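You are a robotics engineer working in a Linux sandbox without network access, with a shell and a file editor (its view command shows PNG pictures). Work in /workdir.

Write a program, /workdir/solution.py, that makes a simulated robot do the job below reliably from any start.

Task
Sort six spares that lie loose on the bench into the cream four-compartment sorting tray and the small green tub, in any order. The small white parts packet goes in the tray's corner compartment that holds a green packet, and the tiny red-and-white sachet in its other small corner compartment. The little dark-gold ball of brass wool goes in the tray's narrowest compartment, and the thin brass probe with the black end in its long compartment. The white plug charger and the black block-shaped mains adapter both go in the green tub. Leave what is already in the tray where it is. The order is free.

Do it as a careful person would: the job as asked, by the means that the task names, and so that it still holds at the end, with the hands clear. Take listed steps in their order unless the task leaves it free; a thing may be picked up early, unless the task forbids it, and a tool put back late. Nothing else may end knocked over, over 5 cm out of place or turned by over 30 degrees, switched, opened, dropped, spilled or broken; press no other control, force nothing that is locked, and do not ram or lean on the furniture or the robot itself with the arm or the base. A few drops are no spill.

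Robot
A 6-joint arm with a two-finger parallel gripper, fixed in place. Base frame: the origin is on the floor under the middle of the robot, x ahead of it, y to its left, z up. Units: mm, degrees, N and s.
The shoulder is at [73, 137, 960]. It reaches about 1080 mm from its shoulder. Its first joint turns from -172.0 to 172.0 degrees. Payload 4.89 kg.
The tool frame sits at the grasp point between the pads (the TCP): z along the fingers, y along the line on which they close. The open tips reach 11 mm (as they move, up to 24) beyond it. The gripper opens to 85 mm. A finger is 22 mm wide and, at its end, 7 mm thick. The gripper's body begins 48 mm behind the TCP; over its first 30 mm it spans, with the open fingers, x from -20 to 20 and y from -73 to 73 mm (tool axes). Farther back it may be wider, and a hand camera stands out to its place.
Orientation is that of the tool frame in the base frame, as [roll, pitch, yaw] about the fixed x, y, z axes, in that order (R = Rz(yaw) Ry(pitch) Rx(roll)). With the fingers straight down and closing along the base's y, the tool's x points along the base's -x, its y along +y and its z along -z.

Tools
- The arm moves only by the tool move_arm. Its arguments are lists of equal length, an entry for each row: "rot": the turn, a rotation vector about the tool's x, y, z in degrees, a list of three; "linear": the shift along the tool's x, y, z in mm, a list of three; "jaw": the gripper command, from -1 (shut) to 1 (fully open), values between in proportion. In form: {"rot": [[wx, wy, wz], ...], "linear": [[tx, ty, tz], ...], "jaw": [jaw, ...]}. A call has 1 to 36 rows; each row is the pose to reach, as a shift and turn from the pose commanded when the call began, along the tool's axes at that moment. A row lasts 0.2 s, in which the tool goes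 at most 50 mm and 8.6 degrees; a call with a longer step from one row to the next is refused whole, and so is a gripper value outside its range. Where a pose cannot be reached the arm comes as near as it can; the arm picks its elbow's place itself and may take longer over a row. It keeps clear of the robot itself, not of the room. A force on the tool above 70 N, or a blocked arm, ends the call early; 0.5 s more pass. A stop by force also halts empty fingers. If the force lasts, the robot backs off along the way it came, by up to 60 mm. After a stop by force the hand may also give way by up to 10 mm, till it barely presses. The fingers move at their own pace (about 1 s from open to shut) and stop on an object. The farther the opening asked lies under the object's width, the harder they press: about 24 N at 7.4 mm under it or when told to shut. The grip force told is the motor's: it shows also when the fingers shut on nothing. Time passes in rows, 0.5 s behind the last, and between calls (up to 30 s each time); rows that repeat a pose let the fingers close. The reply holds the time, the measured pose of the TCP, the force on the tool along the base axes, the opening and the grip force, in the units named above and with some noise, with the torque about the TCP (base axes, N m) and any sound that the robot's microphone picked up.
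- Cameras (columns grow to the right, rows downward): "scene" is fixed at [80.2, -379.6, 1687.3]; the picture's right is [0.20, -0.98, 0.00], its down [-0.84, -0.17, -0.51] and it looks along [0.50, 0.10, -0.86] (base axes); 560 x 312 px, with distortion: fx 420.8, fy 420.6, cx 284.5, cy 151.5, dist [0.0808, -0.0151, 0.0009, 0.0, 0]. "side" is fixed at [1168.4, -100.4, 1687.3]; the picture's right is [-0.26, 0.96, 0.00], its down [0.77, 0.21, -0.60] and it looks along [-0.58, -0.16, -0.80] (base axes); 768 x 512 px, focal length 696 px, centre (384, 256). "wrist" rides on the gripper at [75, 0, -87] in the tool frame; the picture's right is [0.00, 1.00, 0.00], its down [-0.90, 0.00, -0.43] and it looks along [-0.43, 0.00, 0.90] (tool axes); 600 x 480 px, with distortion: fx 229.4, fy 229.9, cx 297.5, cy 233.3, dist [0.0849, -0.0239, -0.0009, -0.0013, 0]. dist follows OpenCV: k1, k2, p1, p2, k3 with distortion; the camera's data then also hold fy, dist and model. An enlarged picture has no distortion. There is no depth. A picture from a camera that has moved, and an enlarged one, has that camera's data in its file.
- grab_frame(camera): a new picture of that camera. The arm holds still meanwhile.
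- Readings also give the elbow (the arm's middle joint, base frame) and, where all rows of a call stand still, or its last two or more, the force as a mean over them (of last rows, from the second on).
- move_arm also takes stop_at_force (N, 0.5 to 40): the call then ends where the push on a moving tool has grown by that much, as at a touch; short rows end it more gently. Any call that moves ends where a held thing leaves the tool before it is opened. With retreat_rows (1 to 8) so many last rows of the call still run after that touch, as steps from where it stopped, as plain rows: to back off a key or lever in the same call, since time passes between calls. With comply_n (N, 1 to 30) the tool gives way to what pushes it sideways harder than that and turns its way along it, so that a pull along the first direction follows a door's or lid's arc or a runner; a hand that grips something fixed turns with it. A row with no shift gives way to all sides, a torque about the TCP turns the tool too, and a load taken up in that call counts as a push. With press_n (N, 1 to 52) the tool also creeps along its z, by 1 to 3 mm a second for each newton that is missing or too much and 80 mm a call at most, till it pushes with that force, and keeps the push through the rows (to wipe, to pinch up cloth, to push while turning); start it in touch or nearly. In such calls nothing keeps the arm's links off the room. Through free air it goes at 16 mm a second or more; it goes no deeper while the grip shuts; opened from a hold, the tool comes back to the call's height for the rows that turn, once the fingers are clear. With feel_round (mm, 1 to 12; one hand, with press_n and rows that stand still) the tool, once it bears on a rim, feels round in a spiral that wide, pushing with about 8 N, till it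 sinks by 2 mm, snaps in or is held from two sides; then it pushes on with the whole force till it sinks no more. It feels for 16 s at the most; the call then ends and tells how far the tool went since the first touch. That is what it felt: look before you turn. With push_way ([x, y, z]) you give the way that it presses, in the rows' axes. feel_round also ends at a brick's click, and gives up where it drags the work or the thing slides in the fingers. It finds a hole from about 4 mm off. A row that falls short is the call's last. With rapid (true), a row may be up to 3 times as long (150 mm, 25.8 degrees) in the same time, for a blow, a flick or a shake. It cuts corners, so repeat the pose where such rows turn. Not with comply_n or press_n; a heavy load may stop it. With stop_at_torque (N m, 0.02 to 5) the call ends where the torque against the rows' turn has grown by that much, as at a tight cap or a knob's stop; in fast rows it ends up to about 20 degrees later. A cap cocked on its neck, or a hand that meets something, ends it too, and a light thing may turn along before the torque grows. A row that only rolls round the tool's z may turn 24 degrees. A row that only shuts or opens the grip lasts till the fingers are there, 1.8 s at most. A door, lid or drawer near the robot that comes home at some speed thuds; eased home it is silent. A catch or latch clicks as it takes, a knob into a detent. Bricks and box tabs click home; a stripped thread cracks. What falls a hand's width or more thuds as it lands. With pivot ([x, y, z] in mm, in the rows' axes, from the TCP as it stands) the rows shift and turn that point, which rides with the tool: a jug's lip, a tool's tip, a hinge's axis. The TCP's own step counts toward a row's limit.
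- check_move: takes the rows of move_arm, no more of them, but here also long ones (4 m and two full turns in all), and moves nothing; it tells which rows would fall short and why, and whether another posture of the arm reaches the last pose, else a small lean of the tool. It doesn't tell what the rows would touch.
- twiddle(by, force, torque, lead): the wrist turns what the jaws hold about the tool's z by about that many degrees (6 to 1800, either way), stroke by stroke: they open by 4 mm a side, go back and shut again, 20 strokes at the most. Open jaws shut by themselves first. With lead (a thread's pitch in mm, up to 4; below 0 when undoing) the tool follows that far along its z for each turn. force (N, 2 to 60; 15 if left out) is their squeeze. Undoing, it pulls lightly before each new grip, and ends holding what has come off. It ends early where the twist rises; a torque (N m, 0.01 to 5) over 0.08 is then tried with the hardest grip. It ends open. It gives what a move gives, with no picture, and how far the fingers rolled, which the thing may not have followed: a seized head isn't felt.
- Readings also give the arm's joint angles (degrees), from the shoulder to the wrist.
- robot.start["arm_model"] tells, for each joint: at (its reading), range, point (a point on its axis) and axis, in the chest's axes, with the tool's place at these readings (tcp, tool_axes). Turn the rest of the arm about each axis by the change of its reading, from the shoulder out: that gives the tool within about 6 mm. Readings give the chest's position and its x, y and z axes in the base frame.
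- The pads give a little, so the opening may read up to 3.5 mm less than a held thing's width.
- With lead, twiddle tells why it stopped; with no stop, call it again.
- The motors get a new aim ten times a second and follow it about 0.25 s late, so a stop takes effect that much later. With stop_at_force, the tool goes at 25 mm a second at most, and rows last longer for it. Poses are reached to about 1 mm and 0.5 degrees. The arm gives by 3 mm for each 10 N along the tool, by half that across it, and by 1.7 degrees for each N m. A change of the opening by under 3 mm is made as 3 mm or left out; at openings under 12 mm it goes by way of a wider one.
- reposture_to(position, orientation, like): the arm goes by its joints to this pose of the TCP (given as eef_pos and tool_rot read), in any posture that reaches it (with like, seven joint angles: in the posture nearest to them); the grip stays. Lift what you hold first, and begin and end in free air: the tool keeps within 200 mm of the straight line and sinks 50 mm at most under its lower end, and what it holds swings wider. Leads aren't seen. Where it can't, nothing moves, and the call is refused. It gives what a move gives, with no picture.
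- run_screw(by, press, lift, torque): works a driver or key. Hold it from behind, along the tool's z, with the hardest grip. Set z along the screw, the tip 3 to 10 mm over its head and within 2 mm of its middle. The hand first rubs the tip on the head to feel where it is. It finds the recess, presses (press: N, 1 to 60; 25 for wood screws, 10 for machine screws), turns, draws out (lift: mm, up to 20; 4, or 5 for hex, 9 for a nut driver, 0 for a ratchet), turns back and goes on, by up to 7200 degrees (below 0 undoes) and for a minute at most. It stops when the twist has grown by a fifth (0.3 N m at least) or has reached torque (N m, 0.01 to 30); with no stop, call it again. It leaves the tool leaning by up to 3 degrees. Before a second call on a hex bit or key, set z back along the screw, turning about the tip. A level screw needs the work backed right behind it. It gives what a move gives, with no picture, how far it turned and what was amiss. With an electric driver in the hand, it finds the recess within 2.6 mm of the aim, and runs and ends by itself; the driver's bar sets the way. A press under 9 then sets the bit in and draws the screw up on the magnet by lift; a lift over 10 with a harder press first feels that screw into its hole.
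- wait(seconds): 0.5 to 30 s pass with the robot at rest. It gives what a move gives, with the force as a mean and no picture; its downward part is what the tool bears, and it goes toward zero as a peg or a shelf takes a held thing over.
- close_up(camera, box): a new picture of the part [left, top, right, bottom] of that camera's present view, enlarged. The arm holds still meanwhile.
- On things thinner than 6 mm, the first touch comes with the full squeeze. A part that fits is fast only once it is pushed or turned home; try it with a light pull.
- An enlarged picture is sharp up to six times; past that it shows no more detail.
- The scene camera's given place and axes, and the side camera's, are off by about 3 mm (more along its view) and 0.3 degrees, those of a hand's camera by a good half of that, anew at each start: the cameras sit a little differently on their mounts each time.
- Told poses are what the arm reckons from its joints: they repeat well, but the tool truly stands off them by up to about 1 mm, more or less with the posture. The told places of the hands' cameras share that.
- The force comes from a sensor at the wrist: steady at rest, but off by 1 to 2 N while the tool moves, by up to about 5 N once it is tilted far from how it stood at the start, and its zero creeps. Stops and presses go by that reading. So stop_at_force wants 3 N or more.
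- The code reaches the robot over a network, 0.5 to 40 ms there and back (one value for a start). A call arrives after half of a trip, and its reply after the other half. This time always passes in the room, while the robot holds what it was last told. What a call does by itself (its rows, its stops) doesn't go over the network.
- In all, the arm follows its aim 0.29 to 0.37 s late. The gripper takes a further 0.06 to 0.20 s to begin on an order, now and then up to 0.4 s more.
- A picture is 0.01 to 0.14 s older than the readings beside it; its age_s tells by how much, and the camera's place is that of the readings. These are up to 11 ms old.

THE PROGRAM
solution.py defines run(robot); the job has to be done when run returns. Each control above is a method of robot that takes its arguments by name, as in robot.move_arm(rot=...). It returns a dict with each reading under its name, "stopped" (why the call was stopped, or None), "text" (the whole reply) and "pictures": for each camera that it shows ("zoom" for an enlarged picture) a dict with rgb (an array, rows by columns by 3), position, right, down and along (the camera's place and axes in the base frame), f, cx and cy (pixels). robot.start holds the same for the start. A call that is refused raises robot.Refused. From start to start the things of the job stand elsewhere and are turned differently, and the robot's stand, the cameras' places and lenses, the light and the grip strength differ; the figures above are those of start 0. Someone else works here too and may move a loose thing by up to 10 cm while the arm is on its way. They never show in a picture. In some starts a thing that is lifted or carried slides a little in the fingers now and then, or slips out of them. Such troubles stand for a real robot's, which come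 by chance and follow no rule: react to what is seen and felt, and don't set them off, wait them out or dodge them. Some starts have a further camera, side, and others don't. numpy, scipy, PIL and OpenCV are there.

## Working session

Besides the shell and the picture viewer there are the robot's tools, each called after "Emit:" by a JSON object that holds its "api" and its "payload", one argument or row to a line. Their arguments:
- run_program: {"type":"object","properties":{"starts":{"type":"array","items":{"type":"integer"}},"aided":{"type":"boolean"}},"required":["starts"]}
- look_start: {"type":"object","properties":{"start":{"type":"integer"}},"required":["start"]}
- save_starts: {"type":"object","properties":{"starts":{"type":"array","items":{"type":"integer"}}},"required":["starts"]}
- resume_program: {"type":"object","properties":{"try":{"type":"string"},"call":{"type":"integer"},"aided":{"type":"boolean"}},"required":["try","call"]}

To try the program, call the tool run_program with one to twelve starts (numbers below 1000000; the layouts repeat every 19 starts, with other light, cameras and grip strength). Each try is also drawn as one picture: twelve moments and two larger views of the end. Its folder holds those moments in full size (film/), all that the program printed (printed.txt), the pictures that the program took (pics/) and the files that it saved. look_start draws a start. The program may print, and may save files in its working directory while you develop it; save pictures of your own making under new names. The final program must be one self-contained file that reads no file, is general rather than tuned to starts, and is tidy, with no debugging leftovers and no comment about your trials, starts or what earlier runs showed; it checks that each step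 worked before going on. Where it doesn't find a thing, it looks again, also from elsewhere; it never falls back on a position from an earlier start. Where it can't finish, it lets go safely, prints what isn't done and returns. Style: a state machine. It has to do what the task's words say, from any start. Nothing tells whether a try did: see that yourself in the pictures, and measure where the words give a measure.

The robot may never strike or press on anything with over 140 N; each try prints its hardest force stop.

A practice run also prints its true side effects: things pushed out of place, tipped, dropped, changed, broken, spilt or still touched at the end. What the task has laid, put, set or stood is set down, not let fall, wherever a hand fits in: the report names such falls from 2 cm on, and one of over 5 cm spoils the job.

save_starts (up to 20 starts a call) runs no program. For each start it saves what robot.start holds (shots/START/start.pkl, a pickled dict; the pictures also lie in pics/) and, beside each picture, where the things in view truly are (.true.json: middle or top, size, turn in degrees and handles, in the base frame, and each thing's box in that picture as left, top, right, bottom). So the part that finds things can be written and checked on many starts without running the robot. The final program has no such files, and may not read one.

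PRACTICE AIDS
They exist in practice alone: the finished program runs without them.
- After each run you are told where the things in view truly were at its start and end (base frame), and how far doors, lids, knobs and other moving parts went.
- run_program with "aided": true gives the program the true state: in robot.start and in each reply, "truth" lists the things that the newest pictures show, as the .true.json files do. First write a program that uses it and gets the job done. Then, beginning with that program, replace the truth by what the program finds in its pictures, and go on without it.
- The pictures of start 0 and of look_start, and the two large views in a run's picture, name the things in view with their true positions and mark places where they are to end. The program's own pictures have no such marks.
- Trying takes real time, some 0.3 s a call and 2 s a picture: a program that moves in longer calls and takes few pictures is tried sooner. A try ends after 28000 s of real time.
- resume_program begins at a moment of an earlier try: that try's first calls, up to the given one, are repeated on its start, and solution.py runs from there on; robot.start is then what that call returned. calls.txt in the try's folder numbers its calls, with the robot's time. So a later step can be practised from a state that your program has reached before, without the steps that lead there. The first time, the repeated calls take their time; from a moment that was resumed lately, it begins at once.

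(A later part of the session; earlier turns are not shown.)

View /tmp/end.png

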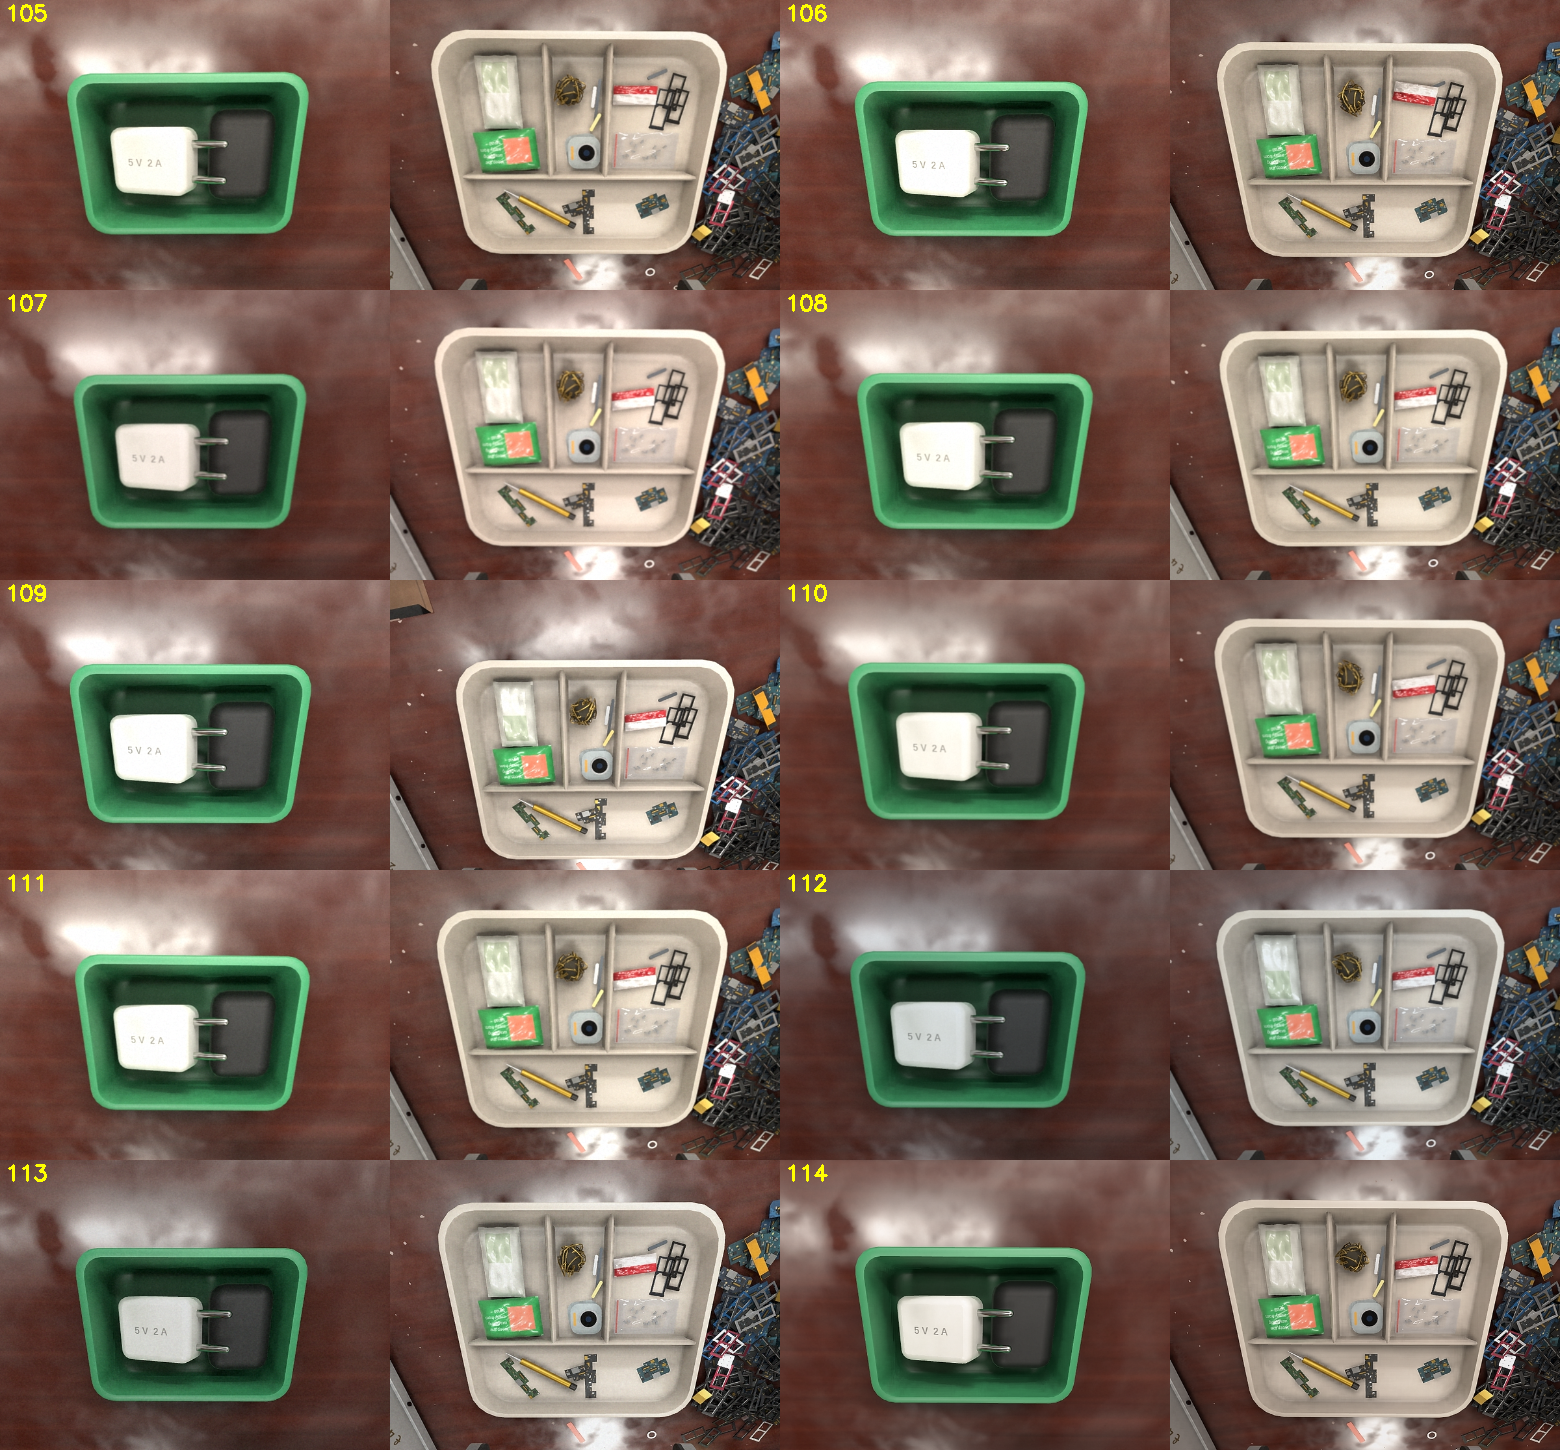

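```bash
cd /workdir; head -3 runs/018_start107/calls.txt | cut -c1-250; for s in 107 113 112; do echo == $s; grep -n -i "left\|slip\|thud" runs/018_start$s/calls.txt | cut -c1-260; ls runs/018_start$s/pics | grep png | tr '\n' ' '; echo; done; sed -n 100,150p runs/018_start107/calls.txt | cut -c1-160
```

```text
1 0.1 s check_move
2 1.9 s move_arm
3 1.9 s grab_frame
== 107
000_scene.png 000_side.png 000_wrist.png 003_wrist.png 007_wrist.png 010_wrist.png 012_wrist.png 016_wrist.png 019_wrist.png 023_zoom.png 026_zoom.png 030_zoom.png 033_zoom.png 036_zoom.png 040_zoom.png 042_zoom.png 051_wrist.png 064_zoom.png 075_zoom.png 078_zoom.png 088_wrist.png 099_zoom.png 102_zoom.png 111_wrist.png 122_zoom.png 124_zoom.png 139_wrist.png 150_zoom.png 153_zoom.png 168_wrist.png 171_zoom.png 182_wrist.png 192_zoom.png 195_zoom.png 206_wrist.png 216_zoom.png 219_zoom.png 222_zoom.png 
== 113
000_scene.png 000_side.png 000_wrist.png 004_wrist.png 008_wrist.png 011_wrist.png 013_wrist.png 017_wrist.png 021_wrist.png 024_zoom.png 027_zoom.png 031_zoom.png 034_zoom.png 037_zoom.png 041_zoom.png 043_zoom.png 056_wrist.png 059_zoom.png 068_wrist.png 079_zoom.png 090_zoom.png 092_zoom.png 102_wrist.png 107_zoom.png 121_zoom.png 124_zoom.png 133_wrist.png 143_zoom.png 146_zoom.png 168_wrist.png 178_zoom.png 180_zoom.png 191_wrist.png 201_zoom.png 203_zoom.png 212_wrist.png 222_zoom.png 225_zoom.png 228_zoom.png 
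== 112
000_scene.png 000_side.png 000_wrist.png 003_wrist.png 007_wrist.png 010_wrist.png 012_wrist.png 016_wrist.png 019_zoom.png 023_zoom.png 026_zoom.png 029_zoom.png 033_zoom.png 036_zoom.png 039_zoom.png 048_wrist.png 059_zoom.png 070_zoom.png 072_zoom.png 082_wrist.png 086_zoom.png 099_zoom.png 101_zoom.png 111_wrist.png 121_zoom.png 124_zoom.png 139_wrist.png 149_zoom.png 152_zoom.png 163_wrist.png 173_zoom.png 175_zoom.png 184_zoom.png 187_zoom.png 196_wrist.png 206_zoom.png 209_zoom.png 212_zoom.png 
100 155.9 s close_up
101 158.4 s move_arm
102 158.4 s close_up
103 160.8 s move_arm
104 164.4 s move_arm
105 166.5 s move_arm
106 167.9 s move_arm
107 169.6 s move_arm
108 172.0 s move_arm
109 173.4 s move_arm
110 175.9 s wait
111 176.2 s check_move
112 177.5 s move_arm
113 180.1 s move_arm
114 181.8 s move_arm
115 181.8 s grab_frame
116 182.9 s move_arm
117 185.5 s move_arm
118 189.0 s move_arm
119 190.4 s move_arm
120 192.5 s move_arm
121 192.5 s check_move
122 193.5 s move_arm
123 197.2 s move_arm
124 197.2 s close_up
125 197.7 s check_move
126 200.3 s move_arm
127 200.3 s close_up
128 202.6 s move_arm
129 206.1 s move_arm
130 208.4 s move_arm
131 209.4 s move_arm
132 211.3 s move_arm
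133 211.5 s check_move
134 212.8 s move_arm
135 214.2 s move_arm
136 215.3 s move_arm
137 216.7 s move_arm
138 218.2 s move_arm
139 219.8 s move_arm
140 219.8 s grab_frame
141 221.2 s check_move
142 223.0 s move_arm
143 223.0 s close_up
144 224.7 s move_arm
145 228.2 s move_arm
146 230.5 s move_arm
147 231.6 s move_arm
148 233.4 s move_arm
149 233.6 s check_move
150 234.9 s move_arm
```

```bash
cd /workdir; python3 - <<'E'
import cv2,numpy as np,json
L=[(107,'153_zoom'),(107,'168_wrist'),(107,'171_zoom'),(113,'043_zoom'),(113,'056_wrist'),(113,'059_zoom'),(112,'175_zoom'),(112,'184_zoom'),(112,'187_zoom')]
T=[]
for s,n in L:
    im=cv2.resize(cv2.imread(f'runs/018_start{s}/pics/{n}.png'),(480,384)); j=json.load(open(f'runs/018_start{s}/pics/{n}.json'))
    print(s,n,np.round(j['position']))
    cv2.putText(im,f'{s} {n}',(5,20),0,0.7,(0,255,255),2); T.append(im)
cv2.imwrite('/tmp/inc.png',np.vstack([np.hstack(T[i:i+3]) for i in (0,3,6)]))
E
```

```text
107 153_zoom [705. -83. 930.]
107 168_wrist [ 646. -166. 1058.]
107 171_zoom [ 693. -124.  930.]
113 043_zoom [552. -84. 928.]
113 056_wrist [ 514.  -59. 1057.]
113 059_zoom [550. -83. 930.]
112 175_zoom [ 420. -151.  931.]
112 184_zoom [ 421. -150.  930.]
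112 187_zoom [ 389. -202.  929.]
```

View /tmp/inc.png

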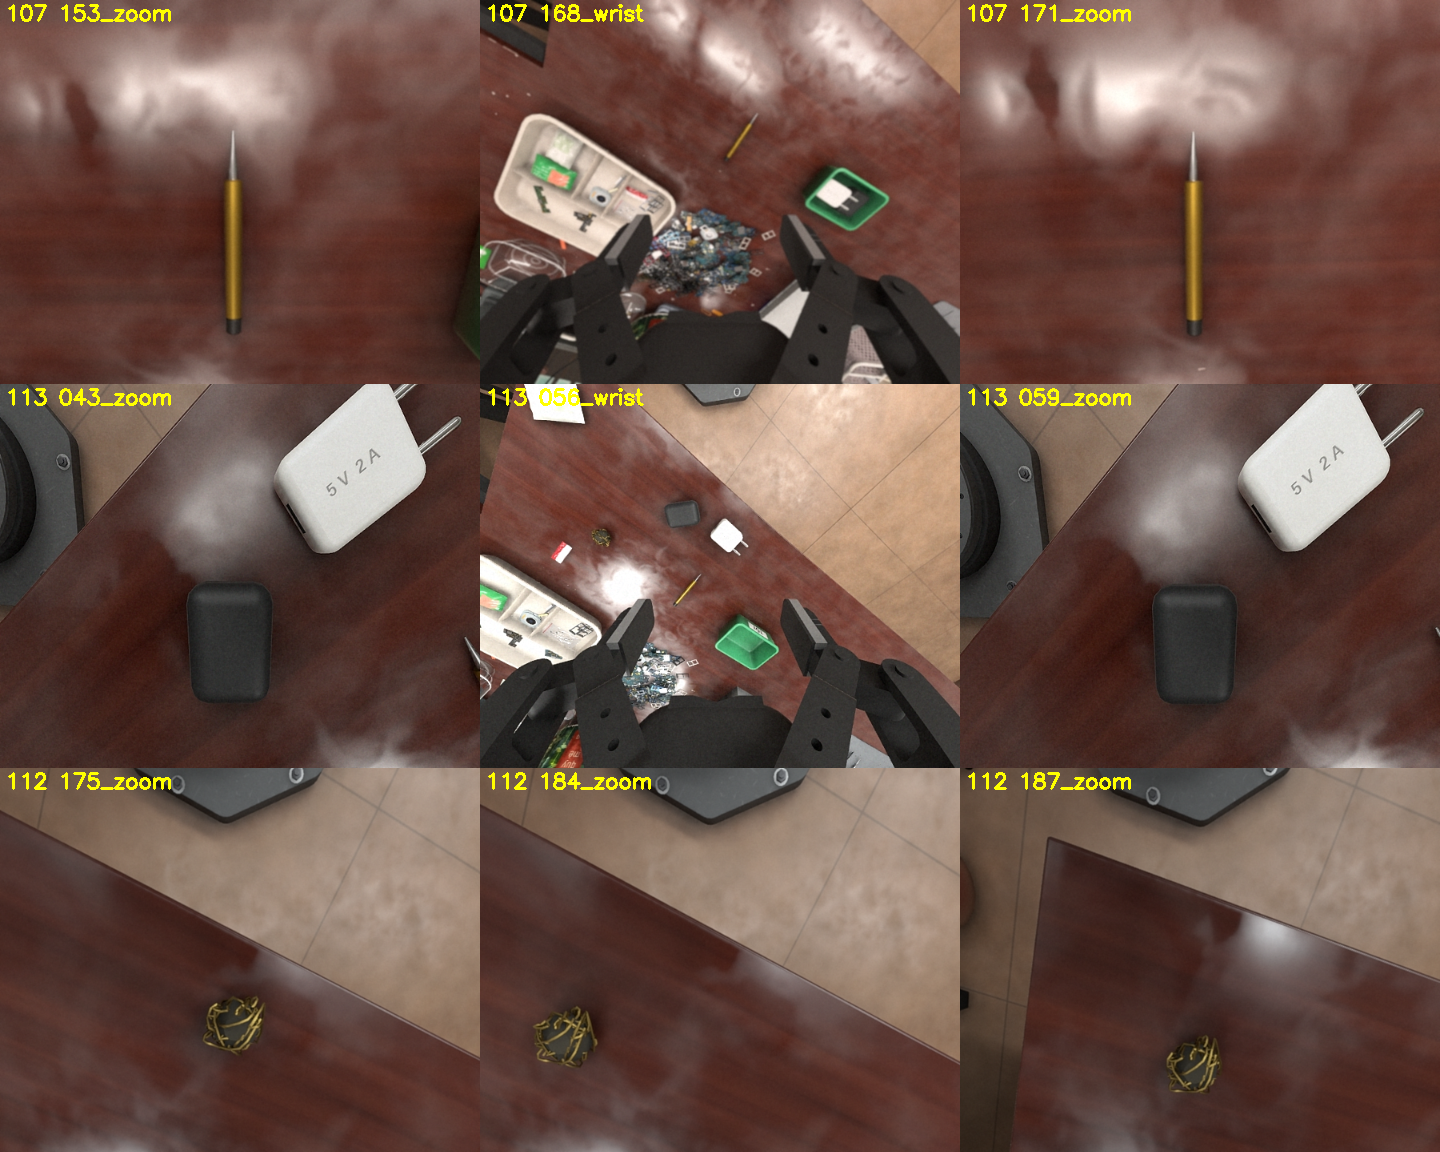

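Emit:
{"api": "run_program", "payload": {
  "starts": [115,116,117,118,119,120,121,122,123,124],
  "aided": false
}}

```text
start 115: the program ran to its end; ended at 311 s after 191 calls; force stops 0; side effects: none; picture: runs/019_start115/film.png
truly, at the start (base frame, mm): plug charger middle [564.0, -75.0, 762.0], turned 139.0 degrees; green tub top [849.0, 0.0, 752.0], turned -135.0 degrees; mains adapter middle [699.0, 43.0, 763.0], turned 115.0 degrees; brass wool ball middle [682.0, -145.0, 760.0], turned 91.0 degrees; front middle compartment top [731.0, -394.0, 752.0], turned -144.0 degrees; brass probe middle [726.0, -103.0, 754.0], turned -135.0 degrees; long back compartment top [790.0, -471.0, 752.0], turned -144.0 degrees; paste sachet middle [516.0, -112.0, 752.0], turned -18.0 degrees; front left compartment top [789.0, -352.0, 752.0], turned -144.0 degrees; narrow parts packet middle [567.0, -184.0, 759.0], turned -49.0 degrees; front right compartment top [675.0, -435.0, 752.0], turned -144.0 degrees; separator power switch middle [496.0, -613.0, 796.0], turned to -12.0 degrees (shut -12.0, open 12.0); vacuum button middle [472.0, -637.0, 796.0], slid to -0.0 (shut 0.0, open 2.0); bottom storage box front latch middle [601.0, -648.0, 873.0], turned to 0.0 degrees (shut 0.0, open 80.0); top storage box front latch middle [598.0, -681.0, 938.0], turned to 0.0 degrees (shut 0.0, open 80.0)
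truly, at the end (base frame, mm): plug charger middle [843.0, -6.0, 773.0], turned 46.0 degrees; green tub top [849.0, 0.0, 752.0], turned -135.0 degrees; mains adapter middle [869.0, 20.0, 765.0], turned 136.0 degrees; brass wool ball middle [712.0, -380.0, 763.0], turned 142.0 degrees; front middle compartment top [731.0, -394.0, 752.0], turned -144.0 degrees; brass probe middle [753.0, -496.0, 756.0], turned -83.0 degrees; long back compartment top [790.0, -471.0, 752.0], turned -144.0 degrees; paste sachet middle [764.0, -351.0, 755.0], turned 44.0 degrees; front left compartment top [789.0, -352.0, 752.0], turned -144.0 degrees; narrow parts packet middle [662.0, -419.0, 761.0], turned -54.0 degrees; front right compartment top [676.0, -435.0, 752.0], turned -144.0 degrees; charging board middle [786.0, -473.0, 755.0], turned -125.0 degrees; sorting tray middle [757.0, -426.0, 762.0], turned -144.0 degrees; charging board middle [801.0, -468.0, 753.0], turned -52.0 degrees; camera cover middle [756.0, -417.0, 755.0], turned -53.0 degrees; camera cover middle [752.0, -416.0, 753.0], turned -46.0 degrees
truly, parts that move: separator power switch turns from -12 (shut) to 12 (open) degrees: -12 at the start, -12 to -12 on the way, -12 at the end; vacuum button slides from 0 (shut) to 2 (open) mm: -0 at the start, -0 to -0 on the way, -0 at the end; bottom storage box front latch turns from 0 (shut) to 80 (open) degrees: 0 at the start, 0 to 0 on the way, 0 at the end; top storage box front latch turns from 0 (shut) to 80 (open) degrees: 0 at the start, 0 to 0 on the way, 0 at the end; middle storage box front latch turns from 0 (shut) to 80 (open) degrees: 0 at the start, 0 to 0 on the way, 0 at the end; top storage box lid turns from 0 (shut) to 170 (open) degrees: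 -0 at the start, -0 to -0 on the way, -0 at the end; middle storage box lid turns from 0 (shut) to 170 (open) degrees: -0 at the start, -0 to -0 on the way, -0 at the end; temperature up key slides from 0 (shut) to 2 (open) mm: -0 at the start, -0 to -0 on the way, -0 at the end
all six spares are sorted

start 116: the program ran to its end; ended at 306 s after 182 calls; force stops 0; side effects: none; picture: runs/019_start116/film.png
truly, at the start (base frame, mm): plug charger middle [564.0, -182.0, 762.0], turned -145.0 degrees; green tub top [778.0, 0.0, 752.0], turned -135.0 degrees; mains adapter middle [666.0, 7.0, 763.0], turned -127.0 degrees; brass wool ball middle [448.0, -247.0, 760.0], turned 167.0 degrees; front middle compartment top [661.0, -394.0, 752.0], turned -144.0 degrees; brass probe middle [655.0, -103.0, 754.0], turned -135.0 degrees; long back compartment top [719.0, -471.0, 752.0], turned -144.0 degrees; paste sachet middle [635.0, -204.0, 752.0], turned 9.0 degrees; front left compartment top [718.0, -352.0, 752.0], turned -144.0 degrees; narrow parts packet middle [465.0, -161.0, 759.0], turned 31.0 degrees; front right compartment top [605.0, -435.0, 752.0], turned -144.0 degrees; side key middle [698.0, -322.0, 753.0], turned -122.0 degrees; SIM tray middle [719.0, -323.0, 755.0], turned -65.0 degrees; side key middle [661.0, -370.0, 753.0], turned -61.0 degrees; charging board middle [776.0, -233.0, 755.0], turned -135.0 degrees; antenna strip middle [667.0, -372.0, 753.0], turned -60.0 degrees
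truly, at the end (base frame, mm): plug charger middle [772.0, -4.0, 773.0], turned 45.0 degrees; green tub top [778.0, 1.0, 752.0], turned -135.0 degrees; mains adapter middle [799.0, 20.0, 765.0], turned 135.0 degrees; brass wool ball middle [642.0, -378.0, 763.0], turned -128.0 degrees; front middle compartment top [661.0, -394.0, 752.0], turned -145.0 degrees; brass probe middle [682.0, -493.0, 756.0], turned -85.0 degrees; long back compartment top [719.0, -472.0, 752.0], turned -145.0 degrees; paste sachet middle [688.0, -339.0, 756.0], turned 28.0 degrees; front left compartment top [719.0, -353.0, 752.0], turned -145.0 degrees; narrow parts packet middle [594.0, -413.0, 761.0], turned -55.0 degrees; front right compartment top [604.0, -434.0, 752.0], turned -145.0 degrees; charging board middle [714.0, -473.0, 755.0], turned -126.0 degrees; sorting tray middle [686.0, -426.0, 762.0], turned -145.0 degrees; charging board middle [729.0, -469.0, 753.0], turned -53.0 degrees; camera cover middle [685.0, -417.0, 755.0], turned -54.0 degrees; camera cover middle [681.0, -417.0, 753.0], turned -47.0 degrees
truly, parts that move: top storage box front latch turns from 0 (shut) to 80 (open) degrees: 0 at the start, 0 to 0 on the way, 0 at the end; middle storage box front latch turns from 0 (shut) to 80 (open) degrees: 0 at the start, 0 to 0 on the way, 0 at the end; bottom storage box front latch turns from 0 (shut) to 80 (open) degrees: 0 at the start, 0 to 0 on the way, 0 at the end; top storage box lid turns from 0 (shut) to 170 (open) degrees: -0 at the start, -0 to -0 on the way, -0 at the end; middle storage box lid turns from 0 (shut) to 170 (open) degrees: -0 at the start, -0 to -0 on the way, -0 at the end; front carton flap turns from 0 (shut) to 190 (open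) degrees: 172 at the start, 172 to 172 on the way, 172 at the end; carton lid turns from 0 (shut) to 200 (open) degrees: 187.2 at the start, 187.2 to 187.2 on the way, 187.2 at the end
the fingers shut to 14.3 mm, not on the sachet
all six spares are sorted

start 117: the program ran to its end; ended at 294 s after 187 calls; force stops 0; side effects: none; picture: runs/019_start117/film.png
truly, at the start (base frame, mm): plug charger middle [564.0, -242.0, 762.0], turned 70.0 degrees; green tub top [813.0, -35.0, 752.0], turned -135.0 degrees; mains adapter middle [728.0, 24.0, 763.0], turned -66.0 degrees; brass wool ball middle [644.0, -163.0, 760.0], turned 140.0 degrees; front middle compartment top [696.0, -429.0, 752.0], turned -144.0 degrees; brass probe middle [690.0, -138.0, 754.0], turned -135.0 degrees; long back compartment top [755.0, -507.0, 752.0], turned -144.0 degrees; paste sachet middle [525.0, -79.0, 752.0], turned -35.0 degrees; front left compartment top [753.0, -388.0, 752.0], turned -144.0 degrees; narrow parts packet middle [384.0, -248.0, 759.0], turned 161.0 degrees; front right compartment top [640.0, -470.0, 752.0], turned -144.0 degrees; vacuum button middle [437.0, -673.0, 796.0], slid to -0.0 (shut 0.0, open 2.0); temperature up key middle [481.0, -628.0, 802.0], slid to -0.0 (shut 0.0, open 2.0); separator power switch middle [460.0, -649.0, 796.0], turned to -12.0 degrees (shut -12.0, open 12.0); temperature down key middle [481.0, -628.0, 786.0], slid to -0.0 (shut 0.0, open 2.0); top storage box front latch middle [563.0, -716.0, 938.0], turned to 0.0 degrees (shut 0.0, open 80.0)
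truly, at the end (base frame, mm): plug charger middle [807.0, -42.0, 773.0], turned 45.0 degrees; green tub top [813.0, -35.0, 752.0], turned -135.0 degrees; mains adapter middle [832.0, -15.0, 765.0], turned -44.0 degrees; brass wool ball middle [676.0, -414.0, 763.0], turned -169.0 degrees; front middle compartment top [696.0, -429.0, 752.0], turned -144.0 degrees; brass probe middle [718.0, -529.0, 756.0], turned -84.0 degrees; long back compartment top [755.0, -507.0, 752.0], turned -144.0 degrees; paste sachet middle [730.0, -385.0, 755.0], turned 44.0 degrees; front left compartment top [753.0, -388.0, 752.0], turned -144.0 degrees; narrow parts packet middle [627.0, -455.0, 761.0], turned 126.0 degrees; front right compartment top [640.0, -470.0, 752.0], turned -144.0 degrees; charging board middle [751.0, -508.0, 755.0], turned -125.0 degrees; sorting tray middle [721.0, -461.0, 762.0], turned -144.0 degrees; charging board middle [765.0, -503.0, 753.0], turned -52.0 degrees; camera cover middle [720.0, -452.0, 755.0], turned -53.0 degrees; camera cover middle [717.0, -451.0, 753.0], turned -46.0 degrees
truly, parts that move: vacuum button slides from 0 (shut) to 2 (open) mm: -0 at the start, -0 to -0 on the way, -0 at the end; temperature up key slides from 0 (shut) to 2 (open) mm: -0 at the start, -0 to -0 on the way, -0 at the end; separator power switch turns from -12 (shut) to 12 (open) degrees: -12 at the start, -12 to -12 on the way, -12 at the end; temperature down key slides from 0 (shut) to 2 (open) mm: -0 at the start, -0 to -0 on the way, -0 at the end; top storage box front latch turns from 0 (shut) to 80 (open) degrees: 0 at the start, 0 to 0 on the way, 0 at the end; middle storage box front latch turns from 0 (shut) to 80 (open) degrees: 0 at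 the start, 0 to 0 on the way, 0 at the end; bottom storage box front latch turns from 0 (shut) to 80 (open) degrees: 0 at the start, 0 to 0 on the way, 0 at the end; middle storage box lid turns from 0 (shut) to 170 (open) degrees: -0 at the start, -0 to -0 on the way, -0 at the end
all six spares are sorted

start 118: the program ran to its end; ended at 375 s after 242 calls; force stops 0; side effects: none; picture: runs/019_start118/film.png
truly, at the start (base frame, mm): plug charger middle [619.0, -337.0, 762.0], turned 95.0 degrees; green tub top [849.0, -71.0, 752.0], turned -135.0 degrees; mains adapter middle [807.0, -152.0, 763.0], turned 128.0 degrees; brass wool ball middle [480.0, -281.0, 760.0], turned 51.0 degrees; front middle compartment top [731.0, -465.0, 752.0], turned -144.0 degrees; brass probe middle [726.0, -174.0, 754.0], turned -135.0 degrees; long back compartment top [790.0, -542.0, 752.0], turned -144.0 degrees; paste sachet middle [695.0, -102.0, 752.0], turned -140.0 degrees; front left compartment top [789.0, -423.0, 752.0], turned -144.0 degrees; narrow parts packet middle [638.0, -56.0, 759.0], turned 74.0 degrees; front right compartment top [675.0, -505.0, 752.0], turned -144.0 degrees
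truly, at the end (base frame, mm): plug charger middle [839.0, -76.0, 773.0], turned 45.0 degrees; green tub top [848.0, -70.0, 752.0], turned -136.0 degrees; mains adapter middle [868.0, -50.0, 765.0], turned 134.0 degrees; brass wool ball middle [712.0, -448.0, 763.0], turned 117.0 degrees; front middle compartment top [731.0, -465.0, 752.0], turned -144.0 degrees; brass probe middle [753.0, -564.0, 756.0], turned -84.0 degrees; long back compartment top [790.0, -542.0, 752.0], turned -144.0 degrees; paste sachet middle [764.0, -420.0, 755.0], turned -136.0 degrees; front left compartment top [789.0, -423.0, 752.0], turned -144.0 degrees; narrow parts packet middle [662.0, -491.0, 761.0], turned 126.0 degrees; front right compartment top [675.0, -505.0, 752.0], turned -144.0 degrees; sorting tray middle [757.0, -496.0, 762.0], turned -144.0 degrees; charging board middle [786.0, -543.0, 755.0], turned -125.0 degrees; camera cover middle [756.0, -487.0, 755.0], turned -53.0 degrees; charging board middle [800.0, -539.0, 753.0], turned -52.0 degrees; camera cover middle [752.0, -487.0, 753.0], turned -46.0 degrees
truly, parts that move: top storage box front latch turns from 0 (shut) to 80 (open) degrees: 0 at the start, 0 to 0 on the way, 0 at the end; middle storage box front latch turns from 0 (shut) to 80 (open) degrees: 0 at the start, 0 to 0 on the way, 0 at the end; bottom storage box front latch turns from 0 (shut) to 80 (open) degrees: 0 at the start, 0 to 0 on the way, 0 at the end; temperature down key slides from 0 (shut) to 2 (open) mm: -0 at the start, -0 to -0 on the way, -0 at the end; temperature up key slides from 0 (shut) to 2 (open) mm: -0 at the start, -0 to -0 on the way, -0 at the end; separator power switch turns from -12 (shut) to 12 (open) degrees: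 -12 at the start, -12 to -12 on the way, -12 at the end; top storage box lid turns from 0 (shut) to 170 (open) degrees: -0 at the start, -0 to -0 on the way, -0 at the end; middle storage box lid turns from 0 (shut) to 170 (open) degrees: -0 at the start, -0 to -0 on the way, -0 at the end
all six spares are sorted

start 119: the program ran to its end; ended at 595 s after 421 calls; force stops 0; side effects: good tub was pushed out of place; picture: runs/019_start119/film.png
truly, at the start (base frame, mm): plug charger middle [564.0, -322.0, 762.0], turned -82.0 degrees; green tub top [813.0, -35.0, 752.0], turned -135.0 degrees; mains adapter middle [701.0, -218.0, 763.0], turned 162.0 degrees; brass wool ball middle [597.0, -228.0, 760.0], turned 177.0 degrees; front middle compartment top [696.0, -429.0, 752.0], turned -144.0 degrees; brass probe middle [690.0, -139.0, 754.0], turned -135.0 degrees; long back compartment top [754.0, -507.0, 752.0], turned -144.0 degrees; paste sachet middle [465.0, -265.0, 752.0], turned 87.0 degrees; front left compartment top [753.0, -388.0, 752.0], turned -144.0 degrees; narrow parts packet middle [394.0, -233.0, 759.0], turned 66.0 degrees; front right compartment top [640.0, -470.0, 752.0], turned -144.0 degrees
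truly, at the end (base frame, mm): plug charger middle [751.0, -105.0, 762.0], turned -101.0 degrees; green tub top [854.0, 8.0, 752.0], turned -136.0 degrees; mains adapter middle [853.0, 13.0, 765.0], turned 139.0 degrees; brass wool ball middle [676.0, -415.0, 763.0], turned -135.0 degrees; front middle compartment top [696.0, -429.0, 752.0], turned -144.0 degrees; brass probe middle [699.0, -526.0, 757.0], turned -50.0 degrees; long back compartment top [754.0, -507.0, 752.0], turned -144.0 degrees; paste sachet middle [723.0, -376.0, 756.0], turned -151.0 degrees; front left compartment top [753.0, -388.0, 752.0], turned -144.0 degrees; narrow parts packet middle [630.0, -449.0, 761.0], turned 126.0 degrees; front right compartment top [640.0, -470.0, 752.0], turned -144.0 degrees; charging board middle [750.0, -508.0, 755.0], turned -125.0 degrees; sorting tray middle [721.0, -461.0, 762.0], turned -144.0 degrees; charging board middle [765.0, -503.0, 753.0], turned -52.0 degrees; camera cover middle [720.0, -452.0, 755.0], turned -53.0 degrees; camera cover middle [717.0, -451.0, 753.0], turned -46.0 degrees
truly, parts that move: middle storage box front latch turns from 0 (shut) to 80 (open) degrees: 0 at the start, 0 to 0 on the way, 0 at the end; top storage box front latch turns from 0 (shut) to 80 (open) degrees: 0 at the start, 0 to 0 on the way, 0 at the end; bottom storage box front latch turns from 0 (shut) to 80 (open) degrees: 0 at the start, 0 to 0 on the way, 0 at the end; temperature up key slides from 0 (shut) to 2 (open) mm: -0 at the start, -0 to -0 on the way, -0 at the end; temperature down key slides from 0 (shut) to 2 (open) mm: -0 at the start, -0 to -0 on the way, -0 at the end; top storage box lid turns from 0 (shut) to 170 (open) degrees: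 -0 at the start, -0 to -0 on the way, -0 at the end; middle storage box lid turns from 0 (shut) to 170 (open) degrees: -0 at the start, -0 to -0 on the way, -0 at the end; front carton flap turns from 0 (shut) to 190 (open) degrees: 172 at the start, 172 to 172 on the way, 172 at the end
the charger met something on its way down
the charger met something on its way down
the charger met something on its way down
the charger met something on its way down
the charger met something on its way down
the charger met something on its way down
the charger is not seen in its place
not done: charger

start 120: the program ran to its end; ended at 303 s after 184 calls; force stops 0; side effects: none; picture: runs/019_start120/film.png
truly, at the start (base frame, mm): plug charger middle [396.0, -335.0, 762.0], turned -130.0 degrees; green tub top [742.0, -35.0, 752.0], turned -135.0 degrees; mains adapter middle [521.0, -25.0, 763.0], turned 169.0 degrees; brass wool ball middle [397.0, -261.0, 760.0], turned 85.0 degrees; front middle compartment top [625.0, -429.0, 752.0], turned -144.0 degrees; brass probe middle [619.0, -138.0, 754.0], turned -135.0 degrees; long back compartment top [684.0, -507.0, 752.0], turned -144.0 degrees; paste sachet middle [624.0, -242.0, 752.0], turned -168.0 degrees; front left compartment top [683.0, -388.0, 752.0], turned -144.0 degrees; narrow parts packet middle [443.0, -195.0, 759.0], turned 168.0 degrees; front right compartment top [569.0, -470.0, 752.0], turned -144.0 degrees; good parts tub middle [742.0, -35.0, 770.0], turned -135.0 degrees; charging board middle [741.0, -268.0, 755.0], turned -135.0 degrees; charging board middle [755.0, -252.0, 751.0], turned 65.0 degrees; shield can middle [787.0, -215.0, 757.0], turned 175.0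 degrees; charging board middle [778.0, -231.0, 753.0], turned -102.0 degrees
truly, at the end (base frame, mm): plug charger middle [737.0, -40.0, 773.0], turned 45.0 degrees; green tub top [743.0, -35.0, 752.0], turned -135.0 degrees; mains adapter middle [763.0, -14.0, 765.0], turned 135.0 degrees; brass wool ball middle [606.0, -414.0, 763.0], turned 151.0 degrees; front middle compartment top [626.0, -430.0, 752.0], turned -144.0 degrees; brass probe middle [647.0, -530.0, 756.0], turned -84.0 degrees; long back compartment top [684.0, -507.0, 752.0], turned -144.0 degrees; paste sachet middle [659.0, -386.0, 755.0], turned -137.0 degrees; front left compartment top [683.0, -388.0, 752.0], turned -144.0 degrees; narrow parts packet middle [556.0, -455.0, 761.0], turned 126.0 degrees; front right compartment top [570.0, -470.0, 752.0], turned -144.0 degrees; charging board middle [680.0, -509.0, 755.0], turned -125.0 degrees; sorting tray middle [651.0, -462.0, 762.0], turned -144.0 degrees; charging board middle [695.0, -504.0, 753.0], turned -52.0 degrees; camera cover middle [650.0, -452.0, 755.0], turned -53.0 degrees; camera cover middle [647.0, -452.0, 753.0], turned -46.0 degrees
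truly, parts that move: front carton flap turns from 0 (shut) to 190 (open) degrees: 172 at the start, 172 to 172 on the way, 172 at the end; carton lid turns from 0 (shut) to 200 (open) degrees: 187.2 at the start, 187.2 to 187.2 on the way, 187.2 at the end; middle storage box front latch turns from 0 (shut) to 80 (open) degrees: 0 at the start, 0 to 0 on the way, 0 at the end; top storage box front latch turns from 0 (shut) to 80 (open) degrees: 0 at the start, 0 to 0 on the way, 0 at the end; bottom storage box front latch turns from 0 (shut) to 80 (open) degrees: 0 at the start, 0 to 0 on the way, 0 at the end; temperature up key slides from 0 (shut) to 2 (open) mm: -0 at the start, -0 to -0 on the way, -0 at the end; separator power switch turns from -12 (shut) to 12 (open) degrees: -12 at the start, -12 to -12 on the way, -12 at the end
a finger came down on something beside the adapter
all six spares are sorted

start 121: the program ran to its end; ended at 340 s after 213 calls; force stops 0; side effects: none; picture: runs/019_start121/film.png
truly, at the start (base frame, mm): plug charger middle [661.0, -254.0, 762.0], turned -127.0 degrees; green tub top [813.0, -35.0, 752.0], turned -135.0 degrees; mains adapter middle [656.0, -7.0, 763.0], turned -87.0 degrees; brass wool ball middle [490.0, -165.0, 760.0], turned 10.0 degrees; front middle compartment top [696.0, -429.0, 752.0], turned -144.0 degrees; brass probe middle [690.0, -138.0, 754.0], turned -135.0 degrees; long back compartment top [755.0, -507.0, 752.0], turned -144.0 degrees; paste sachet middle [740.0, -95.0, 752.0], turned -171.0 degrees; front left compartment top [753.0, -388.0, 752.0], turned -144.0 degrees; narrow parts packet middle [564.0, -105.0, 759.0], turned 95.0 degrees;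 front right compartment top [640.0, -470.0, 752.0], turned -144.0 degrees; temperature up key middle [481.0, -628.0, 802.0], slid to -0.0 (shut 0.0, open 2.0); separator power switch middle [460.0, -649.0, 796.0], turned to -12.0 degrees (shut -12.0, open 12.0); temperature down key middle [481.0, -628.0, 786.0], slid to -0.0 (shut 0.0, open 2.0); middle storage box front latch middle [565.0, -696.0, 906.0], turned to 0.0 degrees (shut 0.0, open 80.0); vacuum button middle [437.0, -673.0, 796.0], slid to -0.0 (shut 0.0, open 2.0)
truly, at the end (base frame, mm): plug charger middle [808.0, -41.0, 773.0], turned 45.0 degrees; green tub top [814.0, -35.0, 752.0], turned -135.0 degrees; mains adapter middle [834.0, -15.0, 765.0], turned -44.0 degrees; brass wool ball middle [676.0, -414.0, 763.0], turned 63.0 degrees; front middle compartment top [696.0, -429.0, 752.0], turned -144.0 degrees; brass probe middle [717.0, -530.0, 756.0], turned -84.0 degrees; long back compartment top [755.0, -507.0, 752.0], turned -144.0 degrees; paste sachet middle [731.0, -387.0, 755.0], turned -136.0 degrees; front left compartment top [753.0, -388.0, 752.0], turned -144.0 degrees; narrow parts packet middle [626.0, -454.0, 761.0], turned 126.0 degrees; front right compartment top [640.0, -470.0, 752.0], turned -144.0 degrees; charging board middle [751.0, -508.0, 755.0], turned -125.0 degrees; sorting tray middle [721.0, -461.0, 762.0], turned -144.0 degrees; charging board middle [765.0, -503.0, 753.0], turned -52.0 degrees; camera cover middle [720.0, -452.0, 755.0], turned -53.0 degrees; camera cover middle [717.0, -451.0, 753.0], turned -46.0 degrees
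truly, parts that move: temperature up key slides from 0 (shut) to 2 (open) mm: -0 at the start, -0 to -0 on the way, -0 at the end; separator power switch turns from -12 (shut) to 12 (open) degrees: -12 at the start, -12 to -12 on the way, -12 at the end; temperature down key slides from 0 (shut) to 2 (open) mm: -0 at the start, -0 to -0 on the way, -0 at the end; middle storage box front latch turns from 0 (shut) to 80 (open) degrees: 0 at the start, 0 to 0 on the way, 0 at the end; vacuum button slides from 0 (shut) to 2 (open) mm: -0 at the start, -0 to -0 on the way, -0 at the end; top storage box front latch turns from 0 (shut) to 80 (open) degrees: 0 at the start, 0 to 0 on the way, 0 at the end; bottom storage box front latch turns from 0 (shut) to 80 (open) degrees: 0 at the start, 0 to 0 on the way, 0 at the end; top storage box back latch turns from 0 (shut) to 80 (open) degrees: 0 at the start, 0 to 0 on the way, 0 at the end
CARRY: Slipped 
the fingers shut to 0.0 mm, not on the adapter
CARRY: Slipped 
all six spares are sorted

start 122: the program ran to its end; ended at 291 s after 189 calls; force stops 0; side effects: none; picture: runs/019_start122/film.png
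truly, at the start (base frame, mm): plug charger middle [523.0, -344.0, 762.0], turned -100.0 degrees; green tub top [849.0, -71.0, 752.0], turned -135.0 degrees; mains adapter middle [801.0, -2.0, 763.0], turned -16.0 degrees; brass wool ball middle [561.0, -439.0, 760.0], turned -15.0 degrees; front middle compartment top [731.0, -465.0, 752.0], turned -144.0 degrees; brass probe middle [726.0, -174.0, 754.0], turned -135.0 degrees; long back compartment top [790.0, -542.0, 752.0], turned -144.0 degrees; paste sachet middle [641.0, -223.0, 752.0], turned -120.0 degrees; front left compartment top [789.0, -423.0, 752.0], turned -144.0 degrees; narrow parts packet middle [536.0, -165.0, 759.0], turned -41.0 degrees; front right compartment top [675.0, -505.0, 752.0], turned -144.0 degrees; charging board middle [847.0, -303.0, 755.0], turned -135.0 degrees; good parts tub middle [849.0, -71.0, 770.0], turned -135.0 degrees; SIM tray middle [790.0, -393.0, 755.0], turned -65.0 degrees; charging board middle [861.0, -288.0, 751.0], turned 65.0 degrees; charging board middle [847.0, -324.0, 751.0], turned 129.0 degrees
truly, at the end (base frame, mm): plug charger middle [843.0, -74.0, 774.0], turned 45.0 degrees; green tub top [849.0, -70.0, 752.0], turned -135.0 degrees; mains adapter middle [869.0, -50.0, 765.0], turned -45.0 degrees; brass wool ball middle [712.0, -449.0, 763.0], turned 65.0 degrees; front middle compartment top [731.0, -465.0, 752.0], turned -144.0 degrees; brass probe middle [753.0, -564.0, 756.0], turned -84.0 degrees; long back compartment top [790.0, -542.0, 752.0], turned -144.0 degrees; paste sachet middle [765.0, -419.0, 755.0], turned 43.0 degrees; front left compartment top [789.0, -423.0, 752.0], turned -144.0 degrees; narrow parts packet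 middle [661.0, -490.0, 761.0], turned -54.0 degrees; front right compartment top [676.0, -505.0, 752.0], turned -144.0 degrees; sorting tray middle [757.0, -496.0, 762.0], turned -144.0 degrees; charging board middle [786.0, -543.0, 755.0], turned -125.0 degrees; camera cover middle [756.0, -487.0, 755.0], turned -53.0 degrees; camera cover middle [752.0, -487.0, 753.0], turned -46.0 degrees; charging board middle [800.0, -539.0, 753.0], turned -52.0 degrees
truly, parts that move: middle storage box front latch turns from 0 (shut) to 80 (open) degrees: 0 at the start, 0 to 0 on the way, 0 at the end; top storage box front latch turns from 0 (shut) to 80 (open) degrees: 0 at the start, 0 to 0 on the way, 0 at the end; bottom storage box front latch turns from 0 (shut) to 80 (open) degrees: 0 at the start, 0 to 0 on the way, 0 at the end; temperature up key slides from 0 (shut) to 2 (open) mm: -0 at the start, -0 to -0 on the way, -0 at the end; top storage box lid turns from 0 (shut) to 170 (open) degrees: -0 at the start, -0 to -0 on the way, -0 at the end; front carton flap turns from 0 (shut) to 190 (open) degrees: 172 at the start, 172 to 172 on the way, 172 at the end; carton lid turns from 0 (shut) to 200 (open) degrees: 187.2 at the start, 187.2 to 187.2 on the way, 187.2 at the end
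all six spares are sorted

start 123: the program ran to its end; ended at 606 s after 388 calls; force stops 0; side effects: paste sachet was let fall 4 cm into its place; picture: runs/019_start123/film.png
truly, at the start (base frame, mm): plug charger middle [516.0, -368.0, 762.0], turned -125.0 degrees; green tub top [778.0, -71.0, 752.0], turned -135.0 degrees; mains adapter middle [733.0, 75.0, 763.0], turned 166.0 degrees; brass wool ball middle [528.0, -274.0, 760.0], turned -125.0 degrees; front middle compartment top [661.0, -465.0, 752.0], turned -144.0 degrees; brass probe middle [655.0, -174.0, 754.0], turned -135.0 degrees; long back compartment top [719.0, -542.0, 752.0], turned -144.0 degrees; paste sachet middle [737.0, -179.0, 752.0], turned 180.0 degrees; front left compartment top [718.0, -423.0, 752.0], turned -144.0 degrees; narrow parts packet middle [489.0, -117.0, 759.0], turned 20.0 degrees; front right compartment top [605.0, -505.0, 752.0], turned -144.0 degrees; short parts packet middle [621.0, -528.0, 761.0], turned -135.0 degrees; temperature up key middle [445.0, -663.0, 802.0], slid to -0.0 (shut 0.0, open 2.0); antenna strip middle [667.0, -443.0, 753.0], turned -60.0 degrees; temperature down key middle [445.0, -663.0, 786.0], slid to -0.0 (shut 0.0, open 2.0); separator power switch middle [425.0, -684.0, 796.0], turned to -12.0 degrees (shut -12.0, open 12.0)
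truly, at the end (base frame, mm): plug charger middle [770.0, -78.0, 773.0], turned 45.0 degrees; green tub top [778.0, -71.0, 752.0], turned -135.0 degrees; mains adapter middle [797.0, -51.0, 765.0], turned 135.0 degrees; brass wool ball middle [641.0, -451.0, 763.0], turned -60.0 degrees; front middle compartment top [661.0, -465.0, 752.0], turned -144.0 degrees; brass probe middle [681.0, -566.0, 756.0], turned -84.0 degrees; long back compartment top [720.0, -542.0, 752.0], turned -144.0 degrees; paste sachet middle [728.0, -104.0, 752.0], turned 134.0 degrees; front left compartment top [719.0, -423.0, 752.0], turned -144.0 degrees; narrow parts packet middle [591.0, -492.0, 761.0], turned -54.0 degrees; front right compartment top [605.0, -506.0, 752.0], turned -144.0 degrees; charging board middle [716.0, -543.0, 755.0], turned -125.0 degrees; sorting tray middle [687.0, -497.0, 762.0], turned -144.0 degrees; charging board middle [730.0, -539.0, 753.0], turned -52.0 degrees; camera cover middle [686.0, -488.0, 755.0], turned -53.0 degrees; camera cover middle [682.0, -487.0, 753.0], turned -46.0 degrees
truly, parts that move: temperature up key slides from 0 (shut) to 2 (open) mm: -0 at the start, -0 to -0 on the way, -0 at the end; temperature down key slides from 0 (shut) to 2 (open) mm: -0 at the start, -0 to -0 on the way, -0 at the end; separator power switch turns from -12 (shut) to 12 (open) degrees: -12 at the start, -12 to -12 on the way, -12 at the end; middle storage box front latch turns from 0 (shut) to 80 (open) degrees: 0 at the start, 0 to 0 on the way, 0 at the end; top storage box front latch turns from 0 (shut) to 80 (open) degrees: 0 at the start, 0 to 0 on the way, 0 at the end; bottom storage box front latch turns from 0 (shut) to 80 (open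) degrees: 0 at the start, 0 to 0 on the way, 0 at the end; top storage box lid turns from 0 (shut) to 170 (open) degrees: -0 at the start, -0 to -0 on the way, -0 at the end; middle storage box lid turns from 0 (shut) to 170 (open) degrees: -0 at the start, -0 to -0 on the way, -0 at the end
the fingers shut to 15.6 mm, not on the sachet
CARRY: Slipped 
not done: sachet

start 124: the program ran to its end; ended at 284 s after 182 calls; force stops 0; side effects: none; picture: runs/019_start124/film.png
truly, at the start (base frame, mm): plug charger middle [643.0, -170.0, 762.0], turned -76.0 degrees; green tub top [813.0, -35.0, 752.0], turned -135.0 degrees; mains adapter middle [754.0, 112.0, 763.0], turned 162.0 degrees; brass wool ball middle [509.0, -382.0, 760.0], turned -97.0 degrees; front middle compartment top [696.0, -429.0, 752.0], turned -144.0 degrees; brass probe middle [690.0, -139.0, 754.0], turned -135.0 degrees; long back compartment top [754.0, -507.0, 752.0], turned -144.0 degrees; paste sachet middle [402.0, -252.0, 752.0], turned -77.0 degrees; front left compartment top [753.0, -388.0, 752.0], turned -144.0 degrees; narrow parts packet middle [699.0, -235.0, 759.0], turned 9.0 degrees; front right compartment top [640.0, -470.0, 752.0], turned -144.0 degrees
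truly, at the end (base frame, mm): plug charger middle [805.0, -42.0, 773.0], turned 45.0 degrees; green tub top [813.0, -35.0, 752.0], turned -135.0 degrees; mains adapter middle [832.0, -16.0, 765.0], turned 135.0 degrees; brass wool ball middle [676.0, -414.0, 763.0], turned -30.0 degrees; front middle compartment top [696.0, -429.0, 752.0], turned -144.0 degrees; brass probe middle [717.0, -530.0, 756.0], turned -84.0 degrees; long back compartment top [755.0, -507.0, 752.0], turned -144.0 degrees; paste sachet middle [730.0, -386.0, 755.0], turned 44.0 degrees; front left compartment top [753.0, -388.0, 752.0], turned -144.0 degrees; narrow parts packet middle [625.0, -456.0, 761.0], turned -54.0 degrees; front right compartment top [640.0, -470.0, 752.0], turned -144.0 degrees; charging board middle [750.0, -508.0, 755.0], turned -125.0 degrees; sorting tray middle [721.0, -461.0, 762.0], turned -144.0 degrees; charging board middle [765.0, -503.0, 753.0], turned -52.0 degrees; camera cover middle [720.0, -452.0, 755.0], turned -53.0 degrees; camera cover middle [717.0, -451.0, 753.0], turned -46.0 degrees
truly, parts that move: front carton flap turns from 0 (shut) to 190 (open) degrees: 172 at the start, 172 to 172 on the way, 172 at the end; carton lid turns from 0 (shut) to 200 (open) degrees: 187.2 at the start, 187.2 to 187.2 on the way, 187.2 at the end; middle storage box front latch turns from 0 (shut) to 80 (open) degrees: 0 at the start, 0 to 0 on the way, 0 at the end; top storage box front latch turns from 0 (shut) to 80 (open) degrees: 0 at the start, 0 to 0 on the way, 0 at the end; bottom storage box front latch turns from 0 (shut) to 80 (open) degrees: 0 at the start, 0 to 0 on the way, 0 at the end; separator power switch turns from -12 (shut) to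 12 (open) degrees: -12 at the start, -12 to -12 on the way, -12 at the end
all six spares are sorted
```

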